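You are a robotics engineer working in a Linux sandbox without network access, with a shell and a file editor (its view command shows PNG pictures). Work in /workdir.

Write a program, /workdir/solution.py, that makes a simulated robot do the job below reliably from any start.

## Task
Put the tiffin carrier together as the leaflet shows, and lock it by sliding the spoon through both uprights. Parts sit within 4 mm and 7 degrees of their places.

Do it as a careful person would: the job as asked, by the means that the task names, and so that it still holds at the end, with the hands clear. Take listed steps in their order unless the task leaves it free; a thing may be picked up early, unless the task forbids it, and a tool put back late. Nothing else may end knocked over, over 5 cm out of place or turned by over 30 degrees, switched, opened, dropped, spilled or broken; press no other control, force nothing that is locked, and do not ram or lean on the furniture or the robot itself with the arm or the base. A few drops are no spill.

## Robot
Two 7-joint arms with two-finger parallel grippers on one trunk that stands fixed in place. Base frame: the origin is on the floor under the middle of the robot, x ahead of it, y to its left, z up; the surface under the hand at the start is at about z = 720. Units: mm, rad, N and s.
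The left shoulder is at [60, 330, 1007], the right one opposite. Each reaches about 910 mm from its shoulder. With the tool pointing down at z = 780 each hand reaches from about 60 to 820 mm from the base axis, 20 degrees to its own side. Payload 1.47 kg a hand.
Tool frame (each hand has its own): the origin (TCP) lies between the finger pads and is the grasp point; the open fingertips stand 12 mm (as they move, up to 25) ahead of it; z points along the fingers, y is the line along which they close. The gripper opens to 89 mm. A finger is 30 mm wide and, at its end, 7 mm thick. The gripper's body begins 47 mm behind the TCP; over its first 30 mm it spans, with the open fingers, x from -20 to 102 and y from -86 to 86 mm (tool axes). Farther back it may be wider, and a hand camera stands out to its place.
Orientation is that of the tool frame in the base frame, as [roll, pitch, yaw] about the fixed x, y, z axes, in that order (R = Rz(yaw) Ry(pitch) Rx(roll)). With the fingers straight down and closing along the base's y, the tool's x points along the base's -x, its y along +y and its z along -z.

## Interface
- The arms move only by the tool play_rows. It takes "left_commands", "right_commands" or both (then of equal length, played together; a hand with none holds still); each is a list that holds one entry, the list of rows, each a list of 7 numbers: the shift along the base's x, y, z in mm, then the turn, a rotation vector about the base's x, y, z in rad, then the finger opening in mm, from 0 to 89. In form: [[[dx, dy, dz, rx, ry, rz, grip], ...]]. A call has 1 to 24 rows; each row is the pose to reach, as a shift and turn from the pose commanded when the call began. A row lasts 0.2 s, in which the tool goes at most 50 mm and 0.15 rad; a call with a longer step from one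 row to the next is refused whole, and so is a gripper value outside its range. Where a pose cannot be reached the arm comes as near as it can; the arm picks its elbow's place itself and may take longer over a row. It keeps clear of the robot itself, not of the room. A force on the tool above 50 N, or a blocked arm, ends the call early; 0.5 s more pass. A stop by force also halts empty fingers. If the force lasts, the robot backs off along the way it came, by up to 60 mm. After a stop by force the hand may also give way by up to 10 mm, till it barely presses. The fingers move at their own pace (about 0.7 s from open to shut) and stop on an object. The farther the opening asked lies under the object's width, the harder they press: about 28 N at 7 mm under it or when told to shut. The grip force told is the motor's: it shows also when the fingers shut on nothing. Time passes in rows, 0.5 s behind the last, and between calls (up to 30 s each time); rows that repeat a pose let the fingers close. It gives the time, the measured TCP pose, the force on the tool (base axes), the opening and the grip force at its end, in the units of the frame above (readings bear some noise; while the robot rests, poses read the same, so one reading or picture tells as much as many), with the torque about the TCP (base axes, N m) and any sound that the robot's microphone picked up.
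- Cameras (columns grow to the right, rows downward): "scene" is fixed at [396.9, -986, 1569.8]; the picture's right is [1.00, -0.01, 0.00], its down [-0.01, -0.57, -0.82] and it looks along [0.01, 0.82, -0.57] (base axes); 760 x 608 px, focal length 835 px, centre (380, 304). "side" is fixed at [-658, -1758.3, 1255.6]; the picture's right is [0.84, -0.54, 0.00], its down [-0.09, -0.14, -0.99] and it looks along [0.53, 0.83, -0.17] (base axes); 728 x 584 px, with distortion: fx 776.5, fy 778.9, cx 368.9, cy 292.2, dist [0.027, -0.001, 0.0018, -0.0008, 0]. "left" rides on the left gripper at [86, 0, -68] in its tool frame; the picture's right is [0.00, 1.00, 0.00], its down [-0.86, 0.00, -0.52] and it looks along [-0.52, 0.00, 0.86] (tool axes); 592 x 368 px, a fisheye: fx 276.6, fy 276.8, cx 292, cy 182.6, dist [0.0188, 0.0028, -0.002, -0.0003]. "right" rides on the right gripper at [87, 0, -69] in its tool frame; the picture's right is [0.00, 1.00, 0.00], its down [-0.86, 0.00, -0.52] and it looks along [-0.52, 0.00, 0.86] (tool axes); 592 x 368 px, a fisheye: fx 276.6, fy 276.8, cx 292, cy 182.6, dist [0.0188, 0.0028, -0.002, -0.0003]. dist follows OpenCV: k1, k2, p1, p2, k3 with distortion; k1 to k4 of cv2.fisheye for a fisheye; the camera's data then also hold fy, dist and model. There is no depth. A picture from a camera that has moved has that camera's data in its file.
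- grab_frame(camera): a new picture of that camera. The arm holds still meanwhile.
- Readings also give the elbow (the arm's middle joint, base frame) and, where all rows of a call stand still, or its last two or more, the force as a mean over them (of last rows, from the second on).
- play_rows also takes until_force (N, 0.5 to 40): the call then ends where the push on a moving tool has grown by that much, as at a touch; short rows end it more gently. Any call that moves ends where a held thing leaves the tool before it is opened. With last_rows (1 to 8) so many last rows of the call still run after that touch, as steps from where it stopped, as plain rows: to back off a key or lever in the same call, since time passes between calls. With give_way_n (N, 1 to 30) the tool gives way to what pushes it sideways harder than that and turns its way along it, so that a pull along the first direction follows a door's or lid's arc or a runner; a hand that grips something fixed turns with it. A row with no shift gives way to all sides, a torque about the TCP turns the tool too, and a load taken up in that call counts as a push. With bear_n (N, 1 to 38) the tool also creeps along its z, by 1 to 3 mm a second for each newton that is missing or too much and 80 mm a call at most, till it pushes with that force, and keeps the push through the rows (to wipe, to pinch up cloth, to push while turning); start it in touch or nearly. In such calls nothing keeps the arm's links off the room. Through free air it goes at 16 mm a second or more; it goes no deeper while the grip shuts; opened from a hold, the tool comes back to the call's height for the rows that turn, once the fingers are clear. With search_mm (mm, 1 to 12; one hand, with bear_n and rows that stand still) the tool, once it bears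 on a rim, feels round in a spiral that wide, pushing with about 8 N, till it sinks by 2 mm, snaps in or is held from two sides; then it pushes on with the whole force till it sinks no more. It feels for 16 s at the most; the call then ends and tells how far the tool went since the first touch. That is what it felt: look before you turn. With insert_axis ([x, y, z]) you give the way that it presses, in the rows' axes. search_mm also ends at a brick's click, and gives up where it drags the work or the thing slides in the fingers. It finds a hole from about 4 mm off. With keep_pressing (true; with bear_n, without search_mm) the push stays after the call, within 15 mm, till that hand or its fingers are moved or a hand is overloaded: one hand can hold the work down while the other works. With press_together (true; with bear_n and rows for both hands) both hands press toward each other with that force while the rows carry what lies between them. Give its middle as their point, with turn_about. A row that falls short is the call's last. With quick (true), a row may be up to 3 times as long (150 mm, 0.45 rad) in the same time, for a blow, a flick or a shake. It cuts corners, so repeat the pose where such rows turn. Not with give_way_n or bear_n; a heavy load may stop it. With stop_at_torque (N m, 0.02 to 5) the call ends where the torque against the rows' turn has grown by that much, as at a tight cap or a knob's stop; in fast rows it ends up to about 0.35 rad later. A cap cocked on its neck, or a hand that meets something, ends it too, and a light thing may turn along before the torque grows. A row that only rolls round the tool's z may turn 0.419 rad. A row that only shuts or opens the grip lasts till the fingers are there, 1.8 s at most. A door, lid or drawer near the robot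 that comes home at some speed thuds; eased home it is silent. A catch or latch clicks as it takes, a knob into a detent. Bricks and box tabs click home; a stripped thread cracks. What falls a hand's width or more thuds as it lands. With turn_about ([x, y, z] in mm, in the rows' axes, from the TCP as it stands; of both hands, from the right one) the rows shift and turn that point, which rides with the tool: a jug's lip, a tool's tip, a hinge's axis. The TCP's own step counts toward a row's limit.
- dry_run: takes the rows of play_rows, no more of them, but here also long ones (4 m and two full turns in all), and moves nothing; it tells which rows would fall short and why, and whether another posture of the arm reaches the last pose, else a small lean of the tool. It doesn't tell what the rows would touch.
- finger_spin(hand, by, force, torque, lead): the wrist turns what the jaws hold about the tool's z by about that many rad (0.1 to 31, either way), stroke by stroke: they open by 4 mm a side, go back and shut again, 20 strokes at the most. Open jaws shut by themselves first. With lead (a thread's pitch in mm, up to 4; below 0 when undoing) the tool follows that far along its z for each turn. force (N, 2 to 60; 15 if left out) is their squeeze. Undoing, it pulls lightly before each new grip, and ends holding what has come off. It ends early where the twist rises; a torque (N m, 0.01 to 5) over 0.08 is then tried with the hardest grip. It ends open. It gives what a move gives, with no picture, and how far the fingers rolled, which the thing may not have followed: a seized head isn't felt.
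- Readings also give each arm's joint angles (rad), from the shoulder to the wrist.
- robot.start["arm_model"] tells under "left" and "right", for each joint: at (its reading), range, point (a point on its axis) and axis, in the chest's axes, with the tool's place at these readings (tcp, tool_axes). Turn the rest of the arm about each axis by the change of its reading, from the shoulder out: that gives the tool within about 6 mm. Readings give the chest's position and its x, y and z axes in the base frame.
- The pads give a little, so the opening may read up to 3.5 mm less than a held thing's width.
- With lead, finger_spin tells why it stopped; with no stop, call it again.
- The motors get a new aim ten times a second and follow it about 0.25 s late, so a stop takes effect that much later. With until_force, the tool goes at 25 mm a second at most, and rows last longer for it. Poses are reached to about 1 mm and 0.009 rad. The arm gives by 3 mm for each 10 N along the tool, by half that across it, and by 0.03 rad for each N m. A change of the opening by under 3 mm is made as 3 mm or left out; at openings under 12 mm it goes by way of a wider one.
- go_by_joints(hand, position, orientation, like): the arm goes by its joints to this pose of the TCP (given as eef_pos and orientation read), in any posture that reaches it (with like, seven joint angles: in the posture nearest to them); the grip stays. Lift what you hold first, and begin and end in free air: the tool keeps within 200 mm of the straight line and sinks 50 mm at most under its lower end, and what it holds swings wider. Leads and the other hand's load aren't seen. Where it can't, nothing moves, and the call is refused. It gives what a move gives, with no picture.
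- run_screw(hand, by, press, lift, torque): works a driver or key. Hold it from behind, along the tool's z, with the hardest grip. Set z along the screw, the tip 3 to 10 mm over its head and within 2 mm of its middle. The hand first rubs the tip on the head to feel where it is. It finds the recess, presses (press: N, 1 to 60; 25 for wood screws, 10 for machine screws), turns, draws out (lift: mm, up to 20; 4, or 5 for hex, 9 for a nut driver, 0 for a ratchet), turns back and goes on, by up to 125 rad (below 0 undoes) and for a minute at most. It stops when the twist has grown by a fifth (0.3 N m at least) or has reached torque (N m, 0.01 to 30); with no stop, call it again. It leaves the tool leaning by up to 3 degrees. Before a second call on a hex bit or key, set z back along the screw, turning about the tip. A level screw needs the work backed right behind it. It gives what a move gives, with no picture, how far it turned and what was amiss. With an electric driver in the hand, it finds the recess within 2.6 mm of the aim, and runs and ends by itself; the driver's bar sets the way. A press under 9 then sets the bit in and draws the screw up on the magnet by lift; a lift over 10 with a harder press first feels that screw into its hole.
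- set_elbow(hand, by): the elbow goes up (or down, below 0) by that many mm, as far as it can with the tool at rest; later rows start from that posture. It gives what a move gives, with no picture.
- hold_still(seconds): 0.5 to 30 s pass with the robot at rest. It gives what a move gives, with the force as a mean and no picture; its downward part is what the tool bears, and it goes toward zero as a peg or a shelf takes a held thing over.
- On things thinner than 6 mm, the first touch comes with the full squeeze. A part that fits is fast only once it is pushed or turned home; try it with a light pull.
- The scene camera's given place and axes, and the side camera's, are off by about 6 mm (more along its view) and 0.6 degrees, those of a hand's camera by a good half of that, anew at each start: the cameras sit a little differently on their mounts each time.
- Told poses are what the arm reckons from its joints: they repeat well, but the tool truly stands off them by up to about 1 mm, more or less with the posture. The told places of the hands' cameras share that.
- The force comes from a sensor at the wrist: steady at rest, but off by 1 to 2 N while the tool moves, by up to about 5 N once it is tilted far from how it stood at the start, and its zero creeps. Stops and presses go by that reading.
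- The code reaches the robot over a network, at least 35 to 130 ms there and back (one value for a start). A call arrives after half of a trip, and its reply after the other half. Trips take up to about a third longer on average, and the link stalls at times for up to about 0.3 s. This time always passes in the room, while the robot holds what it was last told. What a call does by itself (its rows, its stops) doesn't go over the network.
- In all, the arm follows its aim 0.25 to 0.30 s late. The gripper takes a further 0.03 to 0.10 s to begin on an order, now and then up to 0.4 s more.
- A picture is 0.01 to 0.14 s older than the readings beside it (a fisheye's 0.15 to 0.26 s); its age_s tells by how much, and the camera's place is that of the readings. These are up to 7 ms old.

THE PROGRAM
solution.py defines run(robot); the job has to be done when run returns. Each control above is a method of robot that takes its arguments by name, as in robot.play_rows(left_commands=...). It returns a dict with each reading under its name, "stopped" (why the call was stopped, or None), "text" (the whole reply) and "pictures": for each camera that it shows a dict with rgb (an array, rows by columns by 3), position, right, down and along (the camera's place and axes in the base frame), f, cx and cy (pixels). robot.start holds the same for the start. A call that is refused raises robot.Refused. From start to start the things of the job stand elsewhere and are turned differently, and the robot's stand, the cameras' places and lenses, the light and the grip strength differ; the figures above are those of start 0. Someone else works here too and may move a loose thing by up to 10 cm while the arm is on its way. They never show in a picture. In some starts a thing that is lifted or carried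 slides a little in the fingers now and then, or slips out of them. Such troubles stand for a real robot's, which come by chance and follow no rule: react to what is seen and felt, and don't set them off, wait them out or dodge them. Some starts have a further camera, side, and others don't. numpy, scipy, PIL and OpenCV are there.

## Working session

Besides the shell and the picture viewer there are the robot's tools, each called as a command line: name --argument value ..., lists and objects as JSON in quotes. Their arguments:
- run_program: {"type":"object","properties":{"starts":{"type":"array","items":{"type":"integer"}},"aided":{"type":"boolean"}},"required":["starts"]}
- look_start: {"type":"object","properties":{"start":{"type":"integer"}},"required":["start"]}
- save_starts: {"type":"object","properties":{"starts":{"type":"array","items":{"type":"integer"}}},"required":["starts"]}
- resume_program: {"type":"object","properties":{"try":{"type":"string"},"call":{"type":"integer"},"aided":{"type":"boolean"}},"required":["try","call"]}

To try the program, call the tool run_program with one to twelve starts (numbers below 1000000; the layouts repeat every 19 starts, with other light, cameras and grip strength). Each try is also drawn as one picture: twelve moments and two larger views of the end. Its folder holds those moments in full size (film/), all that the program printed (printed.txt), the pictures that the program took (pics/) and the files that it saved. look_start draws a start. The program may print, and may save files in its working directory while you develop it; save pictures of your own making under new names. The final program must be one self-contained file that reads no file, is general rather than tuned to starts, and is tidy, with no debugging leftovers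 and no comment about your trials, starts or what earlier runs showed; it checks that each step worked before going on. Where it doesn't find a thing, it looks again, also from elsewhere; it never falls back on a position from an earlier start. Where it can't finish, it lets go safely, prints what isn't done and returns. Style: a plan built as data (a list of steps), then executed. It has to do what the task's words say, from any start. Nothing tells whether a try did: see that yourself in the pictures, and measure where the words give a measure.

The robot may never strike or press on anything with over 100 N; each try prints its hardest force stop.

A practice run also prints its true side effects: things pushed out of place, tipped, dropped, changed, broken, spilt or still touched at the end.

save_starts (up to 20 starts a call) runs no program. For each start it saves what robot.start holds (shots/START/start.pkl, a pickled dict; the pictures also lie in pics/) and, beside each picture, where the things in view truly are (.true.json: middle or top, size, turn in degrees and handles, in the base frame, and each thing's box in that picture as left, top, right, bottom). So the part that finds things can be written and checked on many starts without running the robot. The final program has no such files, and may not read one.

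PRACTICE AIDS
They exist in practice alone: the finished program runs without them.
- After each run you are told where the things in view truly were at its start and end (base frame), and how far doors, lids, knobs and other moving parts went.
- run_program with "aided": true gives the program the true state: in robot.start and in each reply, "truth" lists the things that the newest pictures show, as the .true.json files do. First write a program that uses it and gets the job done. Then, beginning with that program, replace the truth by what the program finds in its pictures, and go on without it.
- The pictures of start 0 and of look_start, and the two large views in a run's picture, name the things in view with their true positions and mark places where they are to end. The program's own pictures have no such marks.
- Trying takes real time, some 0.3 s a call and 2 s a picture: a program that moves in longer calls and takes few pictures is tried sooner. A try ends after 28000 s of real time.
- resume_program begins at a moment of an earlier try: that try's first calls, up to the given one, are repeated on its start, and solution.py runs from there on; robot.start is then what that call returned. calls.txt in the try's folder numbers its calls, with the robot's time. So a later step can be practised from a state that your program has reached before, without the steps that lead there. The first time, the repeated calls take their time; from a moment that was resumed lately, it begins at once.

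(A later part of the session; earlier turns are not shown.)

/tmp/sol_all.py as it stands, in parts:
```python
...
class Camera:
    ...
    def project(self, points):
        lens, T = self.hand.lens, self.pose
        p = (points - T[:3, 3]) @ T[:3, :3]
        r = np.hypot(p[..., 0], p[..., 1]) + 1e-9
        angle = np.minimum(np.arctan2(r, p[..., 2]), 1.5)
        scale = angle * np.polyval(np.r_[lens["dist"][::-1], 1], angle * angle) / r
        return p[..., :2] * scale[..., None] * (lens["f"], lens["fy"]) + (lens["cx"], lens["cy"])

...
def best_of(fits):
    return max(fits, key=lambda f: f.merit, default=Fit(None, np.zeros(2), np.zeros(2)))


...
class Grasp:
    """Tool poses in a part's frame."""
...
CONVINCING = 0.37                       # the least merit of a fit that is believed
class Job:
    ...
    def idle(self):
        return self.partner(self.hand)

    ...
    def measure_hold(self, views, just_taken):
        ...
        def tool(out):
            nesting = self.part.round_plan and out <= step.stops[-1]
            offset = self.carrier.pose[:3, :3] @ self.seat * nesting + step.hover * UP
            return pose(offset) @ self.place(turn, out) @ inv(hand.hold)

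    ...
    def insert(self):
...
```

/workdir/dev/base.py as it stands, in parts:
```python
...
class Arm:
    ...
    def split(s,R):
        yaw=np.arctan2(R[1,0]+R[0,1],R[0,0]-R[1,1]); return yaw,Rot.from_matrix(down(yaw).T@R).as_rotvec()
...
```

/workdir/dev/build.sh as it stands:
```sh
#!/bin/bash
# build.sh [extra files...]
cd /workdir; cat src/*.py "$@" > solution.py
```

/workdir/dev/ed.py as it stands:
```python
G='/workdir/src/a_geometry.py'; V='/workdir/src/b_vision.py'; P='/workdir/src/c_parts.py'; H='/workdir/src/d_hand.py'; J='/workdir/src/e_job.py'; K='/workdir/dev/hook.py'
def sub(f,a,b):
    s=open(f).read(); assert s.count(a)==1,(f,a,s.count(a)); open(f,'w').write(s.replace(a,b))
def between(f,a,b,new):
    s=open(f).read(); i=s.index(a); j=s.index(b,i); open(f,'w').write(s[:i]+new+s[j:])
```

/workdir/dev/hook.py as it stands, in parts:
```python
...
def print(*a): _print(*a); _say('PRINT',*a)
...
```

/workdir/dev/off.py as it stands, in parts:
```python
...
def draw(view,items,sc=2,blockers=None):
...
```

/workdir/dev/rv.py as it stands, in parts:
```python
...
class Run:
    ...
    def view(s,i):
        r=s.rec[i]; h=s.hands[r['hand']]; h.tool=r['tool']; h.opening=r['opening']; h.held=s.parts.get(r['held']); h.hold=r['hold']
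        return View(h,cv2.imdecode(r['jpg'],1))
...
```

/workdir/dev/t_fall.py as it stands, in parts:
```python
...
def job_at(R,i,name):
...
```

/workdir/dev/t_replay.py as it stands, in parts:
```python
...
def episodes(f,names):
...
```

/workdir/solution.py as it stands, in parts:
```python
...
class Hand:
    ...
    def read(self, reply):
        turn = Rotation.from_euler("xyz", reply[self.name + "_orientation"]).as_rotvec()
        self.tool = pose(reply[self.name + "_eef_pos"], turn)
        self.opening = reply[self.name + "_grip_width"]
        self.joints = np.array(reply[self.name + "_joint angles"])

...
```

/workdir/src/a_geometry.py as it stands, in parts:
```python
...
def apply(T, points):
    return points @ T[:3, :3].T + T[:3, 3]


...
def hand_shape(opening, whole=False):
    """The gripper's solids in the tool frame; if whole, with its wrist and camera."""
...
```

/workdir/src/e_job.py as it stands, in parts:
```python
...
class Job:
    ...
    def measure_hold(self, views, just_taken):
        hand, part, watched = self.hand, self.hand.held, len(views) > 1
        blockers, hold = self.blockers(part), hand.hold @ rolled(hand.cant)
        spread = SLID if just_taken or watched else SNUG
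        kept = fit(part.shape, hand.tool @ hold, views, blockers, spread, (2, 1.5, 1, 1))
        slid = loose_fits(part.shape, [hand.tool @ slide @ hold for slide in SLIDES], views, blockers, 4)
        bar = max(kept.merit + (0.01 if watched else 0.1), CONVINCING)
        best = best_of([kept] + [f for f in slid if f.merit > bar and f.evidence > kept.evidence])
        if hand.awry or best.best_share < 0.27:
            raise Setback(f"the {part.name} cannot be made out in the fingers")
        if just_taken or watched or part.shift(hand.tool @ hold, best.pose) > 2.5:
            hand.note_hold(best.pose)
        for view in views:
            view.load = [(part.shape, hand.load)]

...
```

```bash
cd /workdir && awk '/STEP spoon/{p=1} p' runs/026_start154/log.txt | cut -c1-230 | head -120
```

```text
213 484s ######## STEP spoon
214 490s    TRUE spoon at [530.0 201.0 744.0 -90.0 0.0] [741.0, 747.0] tool [300 560 1060] w 43.9
215 490s === grasp spoon right [77.3 0.0 6.0] [-0.15 -0.00 -0.99] [0.99 -0.00 -0.15] twin 0
220 508s spot spoon [61] True 1:0.81[0.83 0.75]118 1:0.36[0.48 0.25]109 0:0.81[0.83 0.75]118 last 0.81[0.83 0.75]118 [529.5 201.7 745.6] -89.8 err [-0.5 0.7 0.0] yaw 0.2 tilt 0.0/0
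223 514s spot spoon [62] True  last 0.80[0.80 0.75]81 [529.5 202.3 745.6] -89.9 err [-0.5 1.3 0.0] yaw 0.1 tilt 0.0/0
226 519s    TRUE spoon in tool [-73.9 -0.5 18.8 0.1 0.0] [766.0, 772.0] tool [529 125 776] w 26.4
227 519s hold [63] spoon kept 0.80[0.79 0.75]69 slid 0.80[0.79 0.75]69 NEW [-75.1 -0.0 16.8] [0.0 -8.2 0.0] cant -0 w 26.4 err [-0.5 0.9 0.5] yaw -0.1 tilt 0.5/0
230 526s hold [64] spoon kept 0.72[0.63 0.76]69 slid 0.72[0.63 0.76]69  [-75.1 -0.0 16.8] [0.0 -8.2 0.0] cant -0 w 26.4 err [-1.1 0.2 1.2] yaw -0.3 tilt 0.2/1
232 529s hold [65] spoon kept 0.66[0.57 0.69]69 slid 0.66[0.58 0.69]69  [-75.1 -0.0 16.8] [0.0 -8.2 0.0] cant -0 w 26.4 err [-0.5 0.3 0.4] yaw -0.4 tilt 0.1/1
232 529s spot carrier [65] True 1:0.60[0.66 0.54]674 0:0.60[0.67 0.54]674 last 0.60[0.67 0.54]674 [331.7 54.2 720.1] 106.2 err [0.7 1.2 0.1] yaw 0.2 tilt 0.0/0
232 529s spot carrier [64, 65] True  last 0.57[0.59 0.55]1397 [331.4 53.6 720.1] 106.2 err [0.4 0.6 0.1] yaw 0.2 tilt 0.0/0
237 555s    TRUE spoon in tool [-89.1 182.5 224.3 -96.6 1.0] [892.0, 900.0] tool [497 123 1030] w 88.8
238 555s watcher [497.2 123.6 1030.1] 23 0.59[0.63 0.55]676 [0.4 0.1 1.4 0.0 -0.0 -0.0]
240 555s hold [67, 68] spoon kept 0.61[0.55 0.65]153 slid 0.62[0.58 0.64]153 NEW [-74.3 -0.8 17.7] [-0.0 -9.4 -0.5] cant -2 w 26.4 err [0.4 -0.4 -0.0] yaw -0.4 tilt 1.0/1
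240 555s check [67, 68] 0.59[0.61 0.56]783 [0.0 -0.3]
240 555s align 0.57[0.59 0.55]1505 0.48[0.28 0.57]205 [331.0 53.2] 105.7 err [0.1 0.2 0.1] yaw -0.3 tilt 0.0/0
241 559s    TRUE spoon in tool [-74.0 0.3 19.4 -0.2 0.0] [893.0, 901.0] tool [401 -196 904] w 26.4
242 560s hold_still  [] [401.4 -196.1 904.2] F [0.20 0.40 -0.40] w 26.4
244 565s hold_still  [] [396.2 -178.3 903.5] F [0.20 0.40 -0.60] w 26.4
246 565s hold [69, 70] spoon kept 0.65[0.61 0.66]156 slid 0.66[0.60 0.69]156 NEW [-76.4 -2.9 17.7] [-0.1 -8.0 -2.1] cant -2 w 26.4 err [2.2 2.7 0.8] yaw -2.0 tilt 1.4/0
246 565s check [69, 70] 0.59[0.62 0.56]798 [0.4 0.0]
246 565s align 0.57[0.58 0.55]1631 0.54[0.45 0.58]276 [331.1 53.3] 105.8 err [0.1 0.3 0.2] yaw -0.2 tilt 0.0/0
248 571s hold_still  [] [396.7 -179.5 905.5] F [0.20 0.70 -0.50] w 26.4
250 575s hold_still  [] [393.2 -167.3 905.3] F [0.90 -1.70 -0.10] w 26.4
250 575s PRINT Setback: the spoon has met an upright.
253 585s    TRUE spoon in tool [688.5 37.3 54.7 8.3 1.0] [1000.0, 1010.0] tool [300 560 1060] w 88.8
254 585s hold [71] spoon kept 0.21[0.10 0.63]69 slid 0.66[0.66 0.59]68 NEW [-74.0 -0.1 13.9] [-0.0 -7.4 -0.4] cant -5 w 26.4 err [0.1 -1.3 4.2] yaw -0.5 tilt 0.9/1
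255 587s    TRUE spoon in tool [-74.4 -0.4 19.7 -0.0 1.0] [1000.0, 1010.0] tool [402 -198 1014] w 26.4
257 591s hold [72] spoon kept 0.53[0.43 0.59]68 slid 0.63[0.52 0.69]69  [-74.0 -0.1 13.9] [-0.0 -7.4 -0.4] cant -5 w 26.4 err [0.1 -1.2 4.0] yaw -0.4 tilt 0.1/2
259 594s hold [73] spoon kept 0.53[0.44 0.58]68 slid 0.65[0.51 0.77]69 NEW [-74.5 0.2 17.6] [0.0 -9.1 0.2] cant -0 w 26.4 err [-0.4 -0.0 0.8] yaw 0.2 tilt 1.8/2
259 594s spot carrier [73] True 1:0.61[0.63 0.59]772 0:0.63[0.62 0.62]768 last 0.63[0.62 0.62]768 [330.0 53.5 720.2] 105.8 err [-0.9 0.5 0.2] yaw 0.8 tilt 0.0/0
259 594s spot carrier [72, 73] True  last 0.59[0.60 0.58]1436 [330.7 53.7 720.2] 105.9 err [-0.3 0.7 0.2] yaw 0.9 tilt 0.0/0
264 621s    TRUE spoon in tool [-90.4 181.5 224.9 -96.6 1.0] [892.0, 899.0] tool [497 124 1030] w 88.8
265 621s watcher [496.5 123.8 1030.2] 23 0.61[0.64 0.57]674 [0.9 0.1 0.8 0.0 -0.0 -0.0]
267 621s hold [75, 76] spoon kept 0.66[0.60 0.68]153 slid 0.66[0.60 0.68]153 NEW [-74.3 -0.1 18.6] [0.0 -9.9 0.0] cant -1 w 26.4 err [0.3 -0.5 -0.3] yaw -0.4 tilt 0.9/1
267 621s check [75, 76] 0.60[0.62 0.57]789 [0.2 -0.1]
267 621s align 0.59[0.59 0.58]1551 0.51[0.38 0.58]247 [330.9 53.5] 105.7 err [-0.1 0.5 0.2] yaw 0.7 tilt 0.0/0
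268 625s    TRUE spoon in tool [-73.9 0.7 19.9 0.4 1.0] [893.0, 900.0] tool [401 -196 904] w 26.4
269 626s hold_still  [] [401.2 -196.2 903.9] F [0.60 0.30 -0.30] w 26.4
271 631s hold_still  [] [395.4 -177.7 903.7] F [0.50 0.50 -0.60] w 26.4
273 631s hold [77, 78] spoon kept 0.64[0.60 0.65]157 slid 0.66[0.60 0.70]156 NEW [-76.5 -2.2 18.6] [-0.1 -8.6 -1.6] cant -2 w 26.4 err [1.2 2.6 -0.1] yaw -2.0 tilt 1.4/1
273 631s check [77, 78] 0.59[0.62 0.56]804 [0.0 0.1]
273 631s align 0.59[0.59 0.58]1680 0.53[0.44 0.58]311 [330.9 53.6] 105.7 err [-0.1 0.6 0.2] yaw 0.7 tilt 0.0/0
275 637s hold_still  [] [396.6 -179.4 905.7] F [0.80 0.40 -0.70] w 26.4
277 641s hold_still  [] [393.3 -167.8 905.7] F [0.80 -1.30 -0.20] w 26.4
277 641s PRINT Setback: the spoon has met an upright.
280 651s    TRUE spoon in tool [688.6 37.3 56.9 7.3 1.0] [999.0, 1009.0] tool [300 560 1060] w 88.8
281 651s hold [79] spoon kept 0.27[0.14 0.62]70 slid 0.72[0.72 0.66]69 NEW [-74.9 0.0 17.7] [0.0 -8.9 0.1] cant -1 w 26.4 err [-0.3 0.7 1.4] yaw 0.3 tilt 0.6/1
282 653s    TRUE spoon in tool [-73.7 -0.1 20.5 -0.3 1.0] [999.0, 1009.0] tool [401 -198 1014] w 26.4
284 657s hold [80] spoon kept 0.65[0.58 0.67]69 slid 0.65[0.58 0.67]69  [-74.9 0.0 17.7] [0.0 -8.9 0.1] cant -1 w 26.4 err [-0.8 -0.3 1.4] yaw -0.2 tilt 0.3/1
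286 660s hold [81] spoon kept 0.60[0.46 0.75]69 slid 0.61[0.46 0.77]69  [-74.9 0.0 17.7] [0.0 -8.9 0.1] cant -1 w 26.4 err [0.0 -0.0 1.1] yaw -0.3 tilt 0.3/1
286 660s spot carrier [81] True 1:0.55[0.58 0.53]773 0:0.46[0.47 0.44]737 last 0.46[0.47 0.44]737 [328.4 57.4 720.0] 106.2 err [-1.6 0.4 0.0] yaw 1.2 tilt 0.0/0
286 660s spot carrier [80, 81] True  last 0.53[0.56 0.51]1441 [329.3 58.1 720.0] 105.7 err [-0.7 1.1 0.0] yaw 0.7 tilt 0.0/0
291 686s    TRUE spoon in tool [-91.7 181.6 225.4 -96.8 1.0] [891.0, 900.0] tool [495 128 1030] w 88.8
292 686s watcher [495.1 128.2 1030.0] 23 0.59[0.61 0.56]676 [0.9 0.0 1.0 -0.0 -0.0 0.0]
294 686s hold [83, 84] spoon kept 0.53[0.42 0.69]153 slid 0.63[0.58 0.65]153 NEW [-73.5 0.1 19.4] [0.0 -10.9 0.2] cant -1 w 26.4 err [0.5 -1.0 0.1] yaw -0.2 tilt 1.9/1
294 686s check [83, 84] 0.57[0.58 0.56]788 [0.0 -0.1]
294 686s align 0.53[0.55 0.51]1554 0.52[0.40 0.56]211 [329.6 57.7] 105.3 err [-0.4 0.7 0.0] yaw 0.3 tilt 0.0/0
295 692s    TRUE spoon in tool [-74.0 -0.3 20.9 -0.1 1.0] [893.0, 901.0] tool [398 -192 904] w 26.4
296 693s hold_still  [] [397.7 -192.0 903.7] F [0.20 0.30 -0.40] w 26.4
298 698s hold_still  [] [392.4 -173.2 903.6] F [0.50 0.70 -0.50] w 26.4
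300 698s hold [85, 86] spoon kept 0.59[0.53 0.63]156 slid 0.60[0.54 0.63]156 NEW [-76.6 -1.7 20.1] [-0.1 -9.4 -1.3] cant -1 w 26.4 err [0.4 3.6 -0.3] yaw -1.1 tilt 1.5/1
300 698s check [85, 86] 0.57[0.58 0.55]819 [-0.2 0.2]
300 698s align 0.53[0.54 0.52]1697 0.51[0.41 0.58]271 [329.5 57.6] 105.2 err [-0.5 0.6 0.1] yaw 0.2 tilt 0.0/0
302 704s hold_still  [] [393.5 -176.8 905.4] F [0.60 0.20 -0.90] w 26.4
304 708s hold_still  [] [390.0 -164.2 905.3] F [0.50 -1.10 -0.20] w 26.4
304 708s PRINT Setback: the spoon has met an upright.
307 718s    TRUE spoon in tool [685.4 36.5 54.5 6.5 1.0] [1000.0, 1010.0] tool [300 560 1060] w 88.8
308 718s hold [87] spoon kept 0.39[0.25 0.59]70 slid 0.77[0.79 0.68]69 NEW [-74.1 -0.0 16.3] [-0.0 -8.8 -0.2] cant -3 w 26.4 err [-0.4 -0.4 3.6] yaw 0.2 tilt 0.8/1
309 720s    TRUE spoon in tool [-73.5 -0.1 21.0 -0.4 1.0] [1000.0, 1010.0] tool [398 -195 1014] w 26.4
311 724s hold [88] spoon kept 0.57[0.51 0.57]69 slid 0.64[0.54 0.70]70  [-74.1 -0.0 16.3] [-0.0 -8.8 -0.2] cant -3 w 26.4 err [-0.5 -1.0 3.1] yaw 0.1 tilt 0.1/2
313 727s hold [89] spoon kept 0.49[0.37 0.60]69 slid 0.56[0.40 0.76]70  [-74.1 -0.0 16.3] [-0.0 -8.8 -0.2] cant -3 w 26.4 err [-0.1 -0.4 3.4] yaw 0.1 tilt 0.1/2
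313 727s spot carrier [89] True 1:0.55[0.58 0.52]711 0:0.56[0.59 0.52]717 last 0.56[0.59 0.52]717 [329.0 58.0 720.1] 105.7 err [-1.0 0.0 0.1] yaw 0.7 tilt 0.0/0
313 727s spot carrier [88, 89] True  last 0.53[0.58 0.49]1389 [329.4 58.6 720.1] 105.9 err [-0.6 0.6 0.1] yaw 0.9 tilt 0.0/0
318 753s    TRUE spoon in tool [-90.4 181.4 226.1 -96.7 2.0] [888.0, 899.0] tool [495 128 1030] w 88.8
319 753s watcher [495.1 128.7 1030.1] 23 0.57[0.61 0.53]674 [0.7 -0.5 1.0 -0.0 -0.0 0.0]
321 753s hold [91, 92] spoon kept 0.54[0.47 0.60]153 slid 0.64[0.62 0.63]154 NEW [-73.7 0.3 20.4] [0.0 -11.4 0.2] cant -2 w 26.4 err [0.1 -0.5 -0.9] yaw 0.4 tilt 2.5/2
321 753s check [91, 92] 0.57[0.59 0.54]788 [-0.1 -0.2]
321 753s align 0.53[0.58 0.48]1502 0.48[0.32 0.55]193 [329.4 57.9] 105.2 err [-0.6 -0.1 0.1] yaw 0.2 tilt 0.0/0
322 759s    TRUE spoon in tool [-73.8 -0.3 22.0 -0.1 1.0] [893.0, 901.0] tool [398 -192 904] w 26.4
323 760s hold_still  [] [397.6 -192.2 904.2] F [0.40 0.40 -0.80] w 26.4
325 764s hold_still  [] [392.7 -173.8 903.4] F [0.60 0.40 -0.20] w 26.4
327 764s hold [93, 94] spoon kept 0.61[0.56 0.64]155 slid 0.61[0.55 0.65]157 NEW [-73.9 0.2 20.6] [0.0 -11.4 0.1] cant -2 w 26.4 err [-0.4 0.0 -1.0] yaw 0.2 tilt 0.2/1
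327 764s check [93, 94] 0.57[0.58 0.55]820 [-0.1 0.4]
327 764s align 0.54[0.56 0.51]1648 0.50[0.39 0.58]254 [329.5 57.9] 105.2 err [-0.5 -0.1 0.1] yaw 0.2 tilt 0.0/0
328 768s hold_still  [] [392.7 -173.8 903.4] F [0.60 0.50 -0.20] w 26.4
330 772s hold_still  [] [389.4 -161.6 904.0] F [0.70 -0.10 -0.10] w 26.4
332 772s hold [95, 96] spoon kept 0.62[0.57 0.62]153 slid 0.62[0.55 0.65]156 NEW [-74.6 0.4 21.0] [0.0 -11.2 0.3] cant -2 w 26.4 err [-1.1 0.9 -0.6] yaw 0.3 tilt 0.1/1
332 772s check [95, 96] 0.57[0.59 0.54]838 [-0.2 0.4]
337 781s hold [97, 98] spoon kept 0.64[0.59 0.65]154 slid 0.64[0.56 0.69]159 NEW [-74.7 0.5 20.7] [0.1 -11.1 0.5] cant -0 w 26.4 err [-0.4 0.4 0.2] yaw 0.6 tilt 0.2/1
337 781s check [97, 98] 0.56[0.57 0.54]1036 [-0.2 0.5]
339 786s hold_still  [] [361.2 -58.1 904.5] F [0.60 0.50 0.00] w 26.4
341 790s hold_still  [] [357.6 -48.0 904.1] F [0.40 0.00 -0.20] w 26.4
343 790s hold [99, 100] spoon kept 0.66[0.61 0.66]150 slid 0.65[0.62 0.66]150 NEW [-74.7 0.1 20.6] [0.0 -11.0 0.2] cant 0 w 26.4 err [-1.0 0.8 -0.3] yaw -0.2 tilt 0.3/0
343 790s check [99, 100] 0.55[0.57 0.53]1053 [-0.3 0.6]
345 794s hold_still  [] [357.6 -48.0 904.0] F [0.10 0.40 -0.20] w 26.4
347 797s hold_still  [] [356.0 -39.0 904.3] F [0.60 0.50 -0.30] w 26.4
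349 797s hold [101, 102] spoon kept 0.63[0.60 0.63]156 slid 0.63[0.59 0.64]159 NEW [-74.4 -0.1 20.6] [0.0 -11.1 0.0] cant 0 w 26.4 err [0.1 0.4 0.0] yaw 0.1 tilt 0.2/0
349 797s check [101, 102] 0.55[0.57 0.52]1077 [-0.3 0.7]
350 801s let go [-17.5 -0.3 178.4] TRULY [17.7 0.4 178.6] yaw 0 tilt 0
351 802s    TRUE spoon at [335.0 40.0 894.0 -75.0 0.0] [891.0, 897.0] tool [354 -33 904] w 46.1
358 817s spot carrier [103, 104] True  last 0.52[0.59 0.46]1221 [329.2 58.5 720.1] 105.7 err [-0.8 0.5 0.1] yaw 0.7 tilt 0.0/0
358 817s spot spoon [103, 104] True  last 0.63[0.51 0.80]301 [334.1 40.1 897.1] -74.9 err [-0.9 0.1 1.5] yaw 0.1 tilt 0.0/0
358 817s home spoon True [1.20 1.36 0.01] TRULY [18.7 0.2 175.6] yaw 0 tilt 0
358 817s PRINT The spoon is in place.
361 826s cpu 212
```

```bash
cd /workdir && cat > dev/t_154.py <<'EOF'
import sys; sys.path.insert(0,'/workdir/dev')
from t_fall import *
R=Run('026_start154'); ids=(69,70); job=job_at(R,69,'spoon'); views=[R.view(i) for i in ids]
p=job.part; T0=R.rec[69]['tool']@R.rec[69]['hold']; T1=R.rec[69]['tool']@R.rec[71]['hold']
ims=[]
for v in views:
    c=v.project(T0[None,:3,3])[0]
    for T in (None,T0,T1):
        im=draw(v,[(p.shape,T)] if T is not None else [],5); x,y=int(c[0]*5),int(c[1]*5)
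        ims.append(np.ascontiguousarray(cv2.copyMakeBorder(im,600,600,600,600,0)[y+600-450:y+600+450,x+600-250:x+600+250]) if v is views[0] else np.ascontiguousarray(cv2.copyMakeBorder(im,600,600,600,600,0)[y+600-150:y+600+150,x+600-750:x+600+750]))
cv2.imwrite('/tmp/a.png',np.vstack([np.hstack(ims[:3]),*ims[3:]]))
EOF
python dev/t_154.py
```

```text
(no output)
```

View /tmp/a.png

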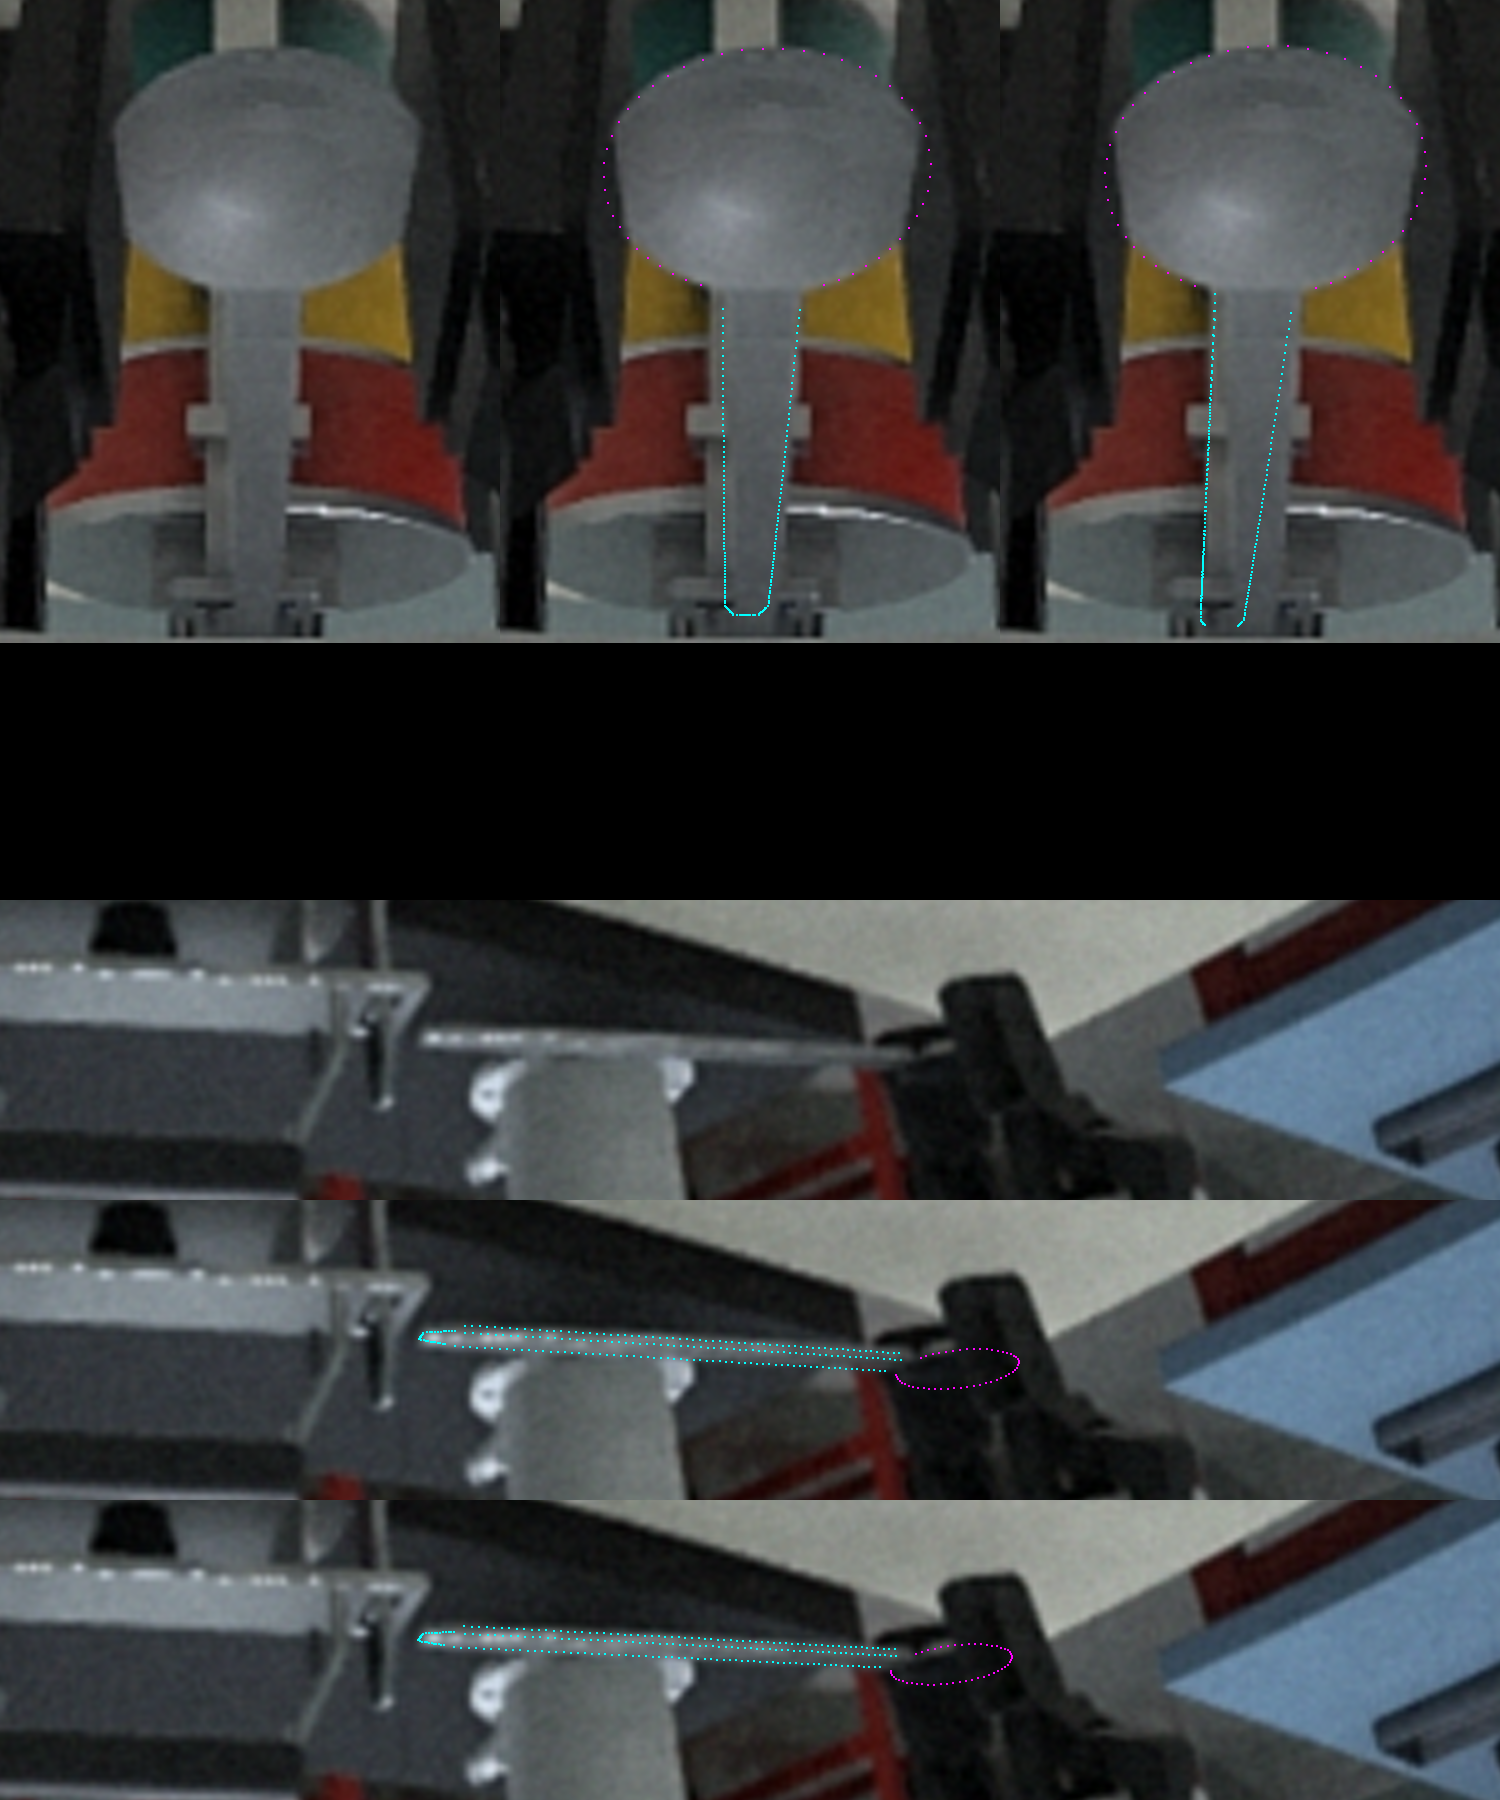

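```bash
cd /workdir && cat > dev/t_side.py <<'EOF'
# sideways place of the spoon's tip in the tool frame through the recorded episodes
import sys,re; sys.path.insert(0,'/workdir/dev')
from t_replay import *
rows=[]
for pat in sys.argv[1:]:
    for f in sorted(glob.glob(f'runs/{pat}*/log.txt')):
        R=Run(f.split('/')[1])
        for step,ep in episodes(f,['spoon']):
            if not any(len(i)>1 for i,_ in ep): continue
            job=job_at(R,ep[0][0][0],step); r=R.rec[ep[0][0][0]]; hand=job.hand; hold=r['hold']; cant=0.0
            hand.grasp=Grasp(None,None,0,0,(0,99)); part=job.part; R.parts[step]=part; out=[]
            for k,(ids,old) in enumerate(ep):
                r=R.rec[ids[0]]; job.carrier.pose=r['carrier']
                if r['hand']!=hand.name: break
                views=[R.view(i) for i in ids]; job.idle.held=None; hand.hold,hand.cant=hold,cant
                for v in views: v.load=[(part.shape,hand.load)]
                for v in views[1:]: v.own.append((hand_shape(hand.opening,whole=True),hand.tool))
                try: job.measure_hold(views,k==0)
                except Setback: out.append('X'); continue
                hold,cant=hand.hold,hand.cant; t=[t for t in r['truth'] if 'spoon' in t['name']]
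                tip=apply(hold,np.array([-94,0,0]))
                ty=np.nan
                if t:
                    c=apply(inv(hand.tool),np.array(t[0]['centre'])); ty=c[1]; ez=(apply(hand.load,np.array([0,0,-1.6]))-t[0]['centre'])[2]
                    if len(ids)>1: rows.append((tip[1],hold[1,3]-ty,ez))
                out.append('%s%.1f'%('*' if len(ids)>1 else '',tip[1]))
            print(f[5:-8],ep[0][0],' '.join(out),flush=True)
a=np.array(rows); print(len(a),'tip y sd %.2f'%a[:,0].std(),'>1.5:',(abs(a[:,0])>1.5).sum(),'centre err sd %.2f'%a[:,1].std(),'>1.5:',(abs(a[:,1])>1.5).sum(),'z err sd %.2f'%a[:,2].std(),'>1.5:',(abs(a[:,2])>1.5).sum())
EOF
time python dev/t_side.py 021 022 026
```

```text
021_start124 [85, 86] *-0.2
021_start124 [91] -0.4 -0.4 -0.4 *-0.4 *-0.0 *-0.0 *-0.3 *-0.2 *0.0
021_start125 [63] -0.1 -0.1 -0.1 *0.1 *-0.1 *-0.0 *0.4 *0.3 *-0.0
021_start128 [105, 106] *-0.2
021_start128 [111] -1.1 -1.1 -0.6 *-0.4 *-0.4 *-0.6 *-0.6 *-0.5 *-0.3
021_start131 [63] -0.2 -0.2 -0.2 *0.1 *0.1 *-0.0 *0.2 *0.2 *0.3
021_start132 [69] -1.6 -1.6 -1.6 *-1.6 *-1.7 *-1.7 *-1.6 *-0.9 *-1.8
021_start133 [63] -0.2 -0.2 -0.2 *-0.5 *-0.5 *-0.5 *-1.3 *-1.1 *-1.6
021_start134 [63] 0.7 0.7 0.7 *0.7 *0.6 *0.7 *0.3 *0.6 *0.7
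021_start135 [63] -0.1 -0.1 -0.1 *-0.9 *-0.8 *-0.8 *-0.8 *-0.3 *-0.1
021_start136 [63] 1.0 1.0 1.0 *0.4 *0.4 *0.2 *1.5 *1.0 *0.1
021_start137 [70] -0.2 -0.2 -0.2 *0.0 *-0.7 *-0.7 *-0.9 *-0.8 *-0.9
021_start138 [63] -1.7 -1.7 -1.7 *-1.6 *-1.5 *-1.7 *-0.6 *-1.2 *-1.4
021_start139 [71] 0.3 0.3 0.3 *-0.2 *-0.1 *-0.3 *-0.5 *-0.5 *0.5
022_start141 [95] 1.2 1.2 1.2 *1.2 *1.0 *1.0 *0.3 *1.3 *1.4
022_start142 [94, 95] *-0.6
022_start142 [96, 97] *-0.2 *-0.2
022_start143 [72] 0.5 0.5 0.3 *-0.9 *-0.9 *-0.9 *-1.4 *-2.2 *-1.6
022_start144 [69] -0.2 -0.2 0.2 *0.2 *0.2 *0.3 *1.0 *1.2 *1.4
022_start145 [63] -0.0 -0.0 -0.0 *-1.1 *-0.3 *-0.9 *-0.8 *0.6 *0.9
022_start147 [63] -0.2 -0.2 -0.2 *0.1 *0.1 *0.0 *0.1 *0.3 *0.3
022_start148 [80] -0.6 -0.6 -0.6 *-0.3 *-0.1 *-0.3 *-0.2 *-0.2 *0.5
022_start149 [63] 1.8 1.8 1.8 *1.2 *1.5 *1.5 *1.8 *1.4 *2.1
026_start152 [85] -1.2 -1.2 -1.2 *-1.6 *-1.6 *-1.6 *-2.8 *-2.9 *-0.7
026_start153 [69] 0.5 0.5 0.5 *-0.3 *-0.2 *-0.2 *0.3 *0.6 *0.3
026_start154 [63] -0.0 -0.0 -0.0 *-1.7 *-6.4 -0.8 -0.8 0.6 *-0.0 *-4.8 0.1 0.1 0.1 *0.5 *-3.8 -0.3 -0.3 -0.3 *0.6 *0.5 *0.8 *1.4 *0.5 *-0.0
026_start155 [72] -0.1 -0.1 -0.1 *-0.0 *0.1 *-0.1 *-0.2 *-1.0 *-1.0
026_start156 [63] -0.7 -0.7 -0.7 *-1.3 *-1.2 *-1.3 *-0.7 *-0.4 *-0.3
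026_start157 [65] -0.6 -0.6 -0.6 *-0.4 *-0.5 *-0.5 *0.7 *0.2 *-0.0
026_start158 [74] 0.4 0.8 0.8 *0.3 *0.4 *0.5 *0.7 *0.9 *1.3
026_start159 [63] -0.2 -0.2 -0.2 *-0.5 *-0.6 *-0.5 *-0.7 *-0.9 *-1.0
026_start160 [63] 0.9 0.9 0.9 *1.1 *1.0 *0.6 *1.1 *0.2 *0.4
026_start161 [84, 85] *0.0
026_start161 [90] -1.3 -1.3 -1.3 *0.2 *-1.8 *-1.6 *-0.1 *0.1 *0.4
026_start162 [72] 0.5 0.8 0.8 *0.4 *0.1 *-0.0 *0.5 *0.5 *-0.0
026_start163 [63] -0.7 -0.7 -0.7 *-0.0 *-0.1 *0.0 *0.5 *0.3 *0.4
198 tip y sd 1.05 >1.5: 24 centre err sd 0.55 >1.5: 2 z err sd 0.60 >1.5: 6
real	4m8.579s
user	4m7.626s
sys	0m0.843s
```

```bash
cd /workdir && PYTHONPATH=dev:$PYTHONPATH python - <<'EOF'
from ed import *
sub(J,'''        bar = max(kept.merit + (0.01 if watched else 0.1), CONVINCING)
        best = best_of([kept] + [f for f in slid if f.merit > bar and f.evidence > kept.evidence])
''','''
        def believed(f):                # a watcher can confirm any slide but a sideways one
            sideways = np.abs((apply(f.pose, part.bulk) - apply(kept.pose, part.bulk)) @ hand.tool[:3, 1]).max()
            gain = 0.01 if watched and sideways < 1 else 0.1
            return f.merit > max(kept.merit + gain, CONVINCING) and f.evidence > kept.evidence

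        best = best_of([kept, *filter(believed, slid)])
''')
EOF
time python dev/t_side.py 021 022 026
```

```text
021_start124 [85, 86] *-0.2
021_start124 [91] -0.4 -0.4 -0.4 *-0.4 *-0.0 *-0.0 *-0.3 *-0.2 *0.0
021_start125 [63] -0.1 -0.1 -0.1 *0.1 *-0.1 *-0.0 *0.4 *0.3 *-0.0
021_start128 [105, 106] *-0.2
021_start128 [111] -1.1 -1.1 -0.6 *-0.4 *-0.4 *-0.6 *-0.6 *-0.5 *-0.3
021_start131 [63] -0.2 -0.2 -0.2 *0.1 *0.1 *-0.0 *0.2 *0.2 *0.3
021_start132 [69] -1.6 -1.6 -1.6 *-1.6 *-1.7 *-1.7 *-1.6 *-0.9 *-1.8
021_start133 [63] -0.2 -0.2 -0.2 *-0.5 *-0.5 *-0.5 *-1.3 *-1.1 *-1.6
021_start134 [63] 0.7 0.7 0.7 *0.7 *0.6 *0.7 *0.3 *0.6 *0.7
021_start135 [63] -0.1 -0.1 -0.1 *-0.9 *-0.8 *-0.8 *-0.8 *-0.3 *-0.1
021_start136 [63] 1.0 1.0 1.0 *0.4 *0.4 *0.2 *1.5 *1.0 *0.1
021_start137 [70] -0.2 -0.2 -0.2 *0.0 *-0.7 *-0.7 *-0.9 *-0.8 *-0.9
021_start138 [63] -1.7 -1.7 -1.7 *-1.6 *-1.5 *-1.7 *-0.6 *-1.2 *-1.4
021_start139 [71] 0.3 0.3 0.3 *-0.2 *-0.1 *-0.3 *-0.5 *-0.5 *0.5
022_start141 [95] 1.2 1.2 1.2 *1.2 *1.0 *1.0 *0.3 *1.3 *1.4
022_start142 [94, 95] *-0.6
022_start142 [96, 97] *-0.2 *-0.2
022_start143 [72] 0.5 0.5 0.3 *-0.9 *-0.9 *-0.9 *-1.4 *-2.2 *-1.6
022_start144 [69] -0.2 -0.2 0.2 *0.2 *0.2 *0.3 *1.0 *1.2 *1.4
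022_start145 [63] -0.0 -0.0 -0.0 *-1.1 *-0.3 *-0.9 *-0.8 *0.6 *0.9
022_start147 [63] -0.2 -0.2 -0.2 *0.1 *0.1 *0.0 *0.1 *0.3 *0.3
022_start148 [80] -0.6 -0.6 -0.6 *-0.3 *-0.1 *-0.3 *-0.2 *-0.2 *0.5
022_start149 [63] 1.8 1.8 1.8 *1.2 *1.5 *1.5 *1.8 *1.4 *2.1
026_start152 [85] -1.2 -1.2 -1.2 *-1.6 *-1.6 *-1.6 *-2.8 *-2.9 *-3.0
026_start153 [69] 0.5 0.5 0.5 *-0.3 *-0.2 *-0.2 *0.3 *0.6 *0.3
026_start154 [63] -0.0 -0.0 -0.0 *-1.7 *-0.2 -0.2 -0.2 -0.2 *-0.5 *0.7 0.7 0.7 0.7 *0.4 *0.8 0.8 0.8 0.8 *0.6 *0.5 *0.8 *1.4 *0.5 *-0.1
026_start155 [72] -0.1 -0.1 -0.1 *-0.0 *0.1 *-0.1 *-0.2 *-1.0 *-1.0
026_start156 [63] -0.7 -0.7 -0.7 *-1.3 *-1.2 *-1.3 *-0.7 *-0.4 *-0.3
026_start157 [65] -0.6 -0.6 -0.6 *-0.4 *-0.5 *-0.5 *0.7 *0.2 *-0.0
026_start158 [74] 0.4 0.8 0.8 *0.3 *0.4 *0.5 *0.7 *0.9 *1.3
026_start159 [63] -0.2 -0.2 -0.2 *-0.5 *-0.6 *-0.5 *-0.7 *-0.9 *-1.0
026_start160 [63] 0.9 0.9 0.9 *1.1 *1.0 *0.6 *1.1 *0.2 *0.4
026_start161 [84, 85] *0.0
026_start161 [90] -1.3 -1.3 -1.3 *-1.4 *-1.8 *-1.6 *-0.0 *0.1 *0.4
026_start162 [72] 0.5 0.8 0.8 *0.4 *0.1 *-0.0 *0.5 *0.5 *-0.0
026_start163 [63] -0.7 -0.7 -0.7 *-0.0 *-0.1 *0.0 *0.5 *0.3 *0.4
198 tip y sd 0.89 >1.5: 22 centre err sd 0.49 >1.5: 0 z err sd 0.60 >1.5: 5
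real	4m14.094s
user	4m12.490s
sys	0m1.261s
```

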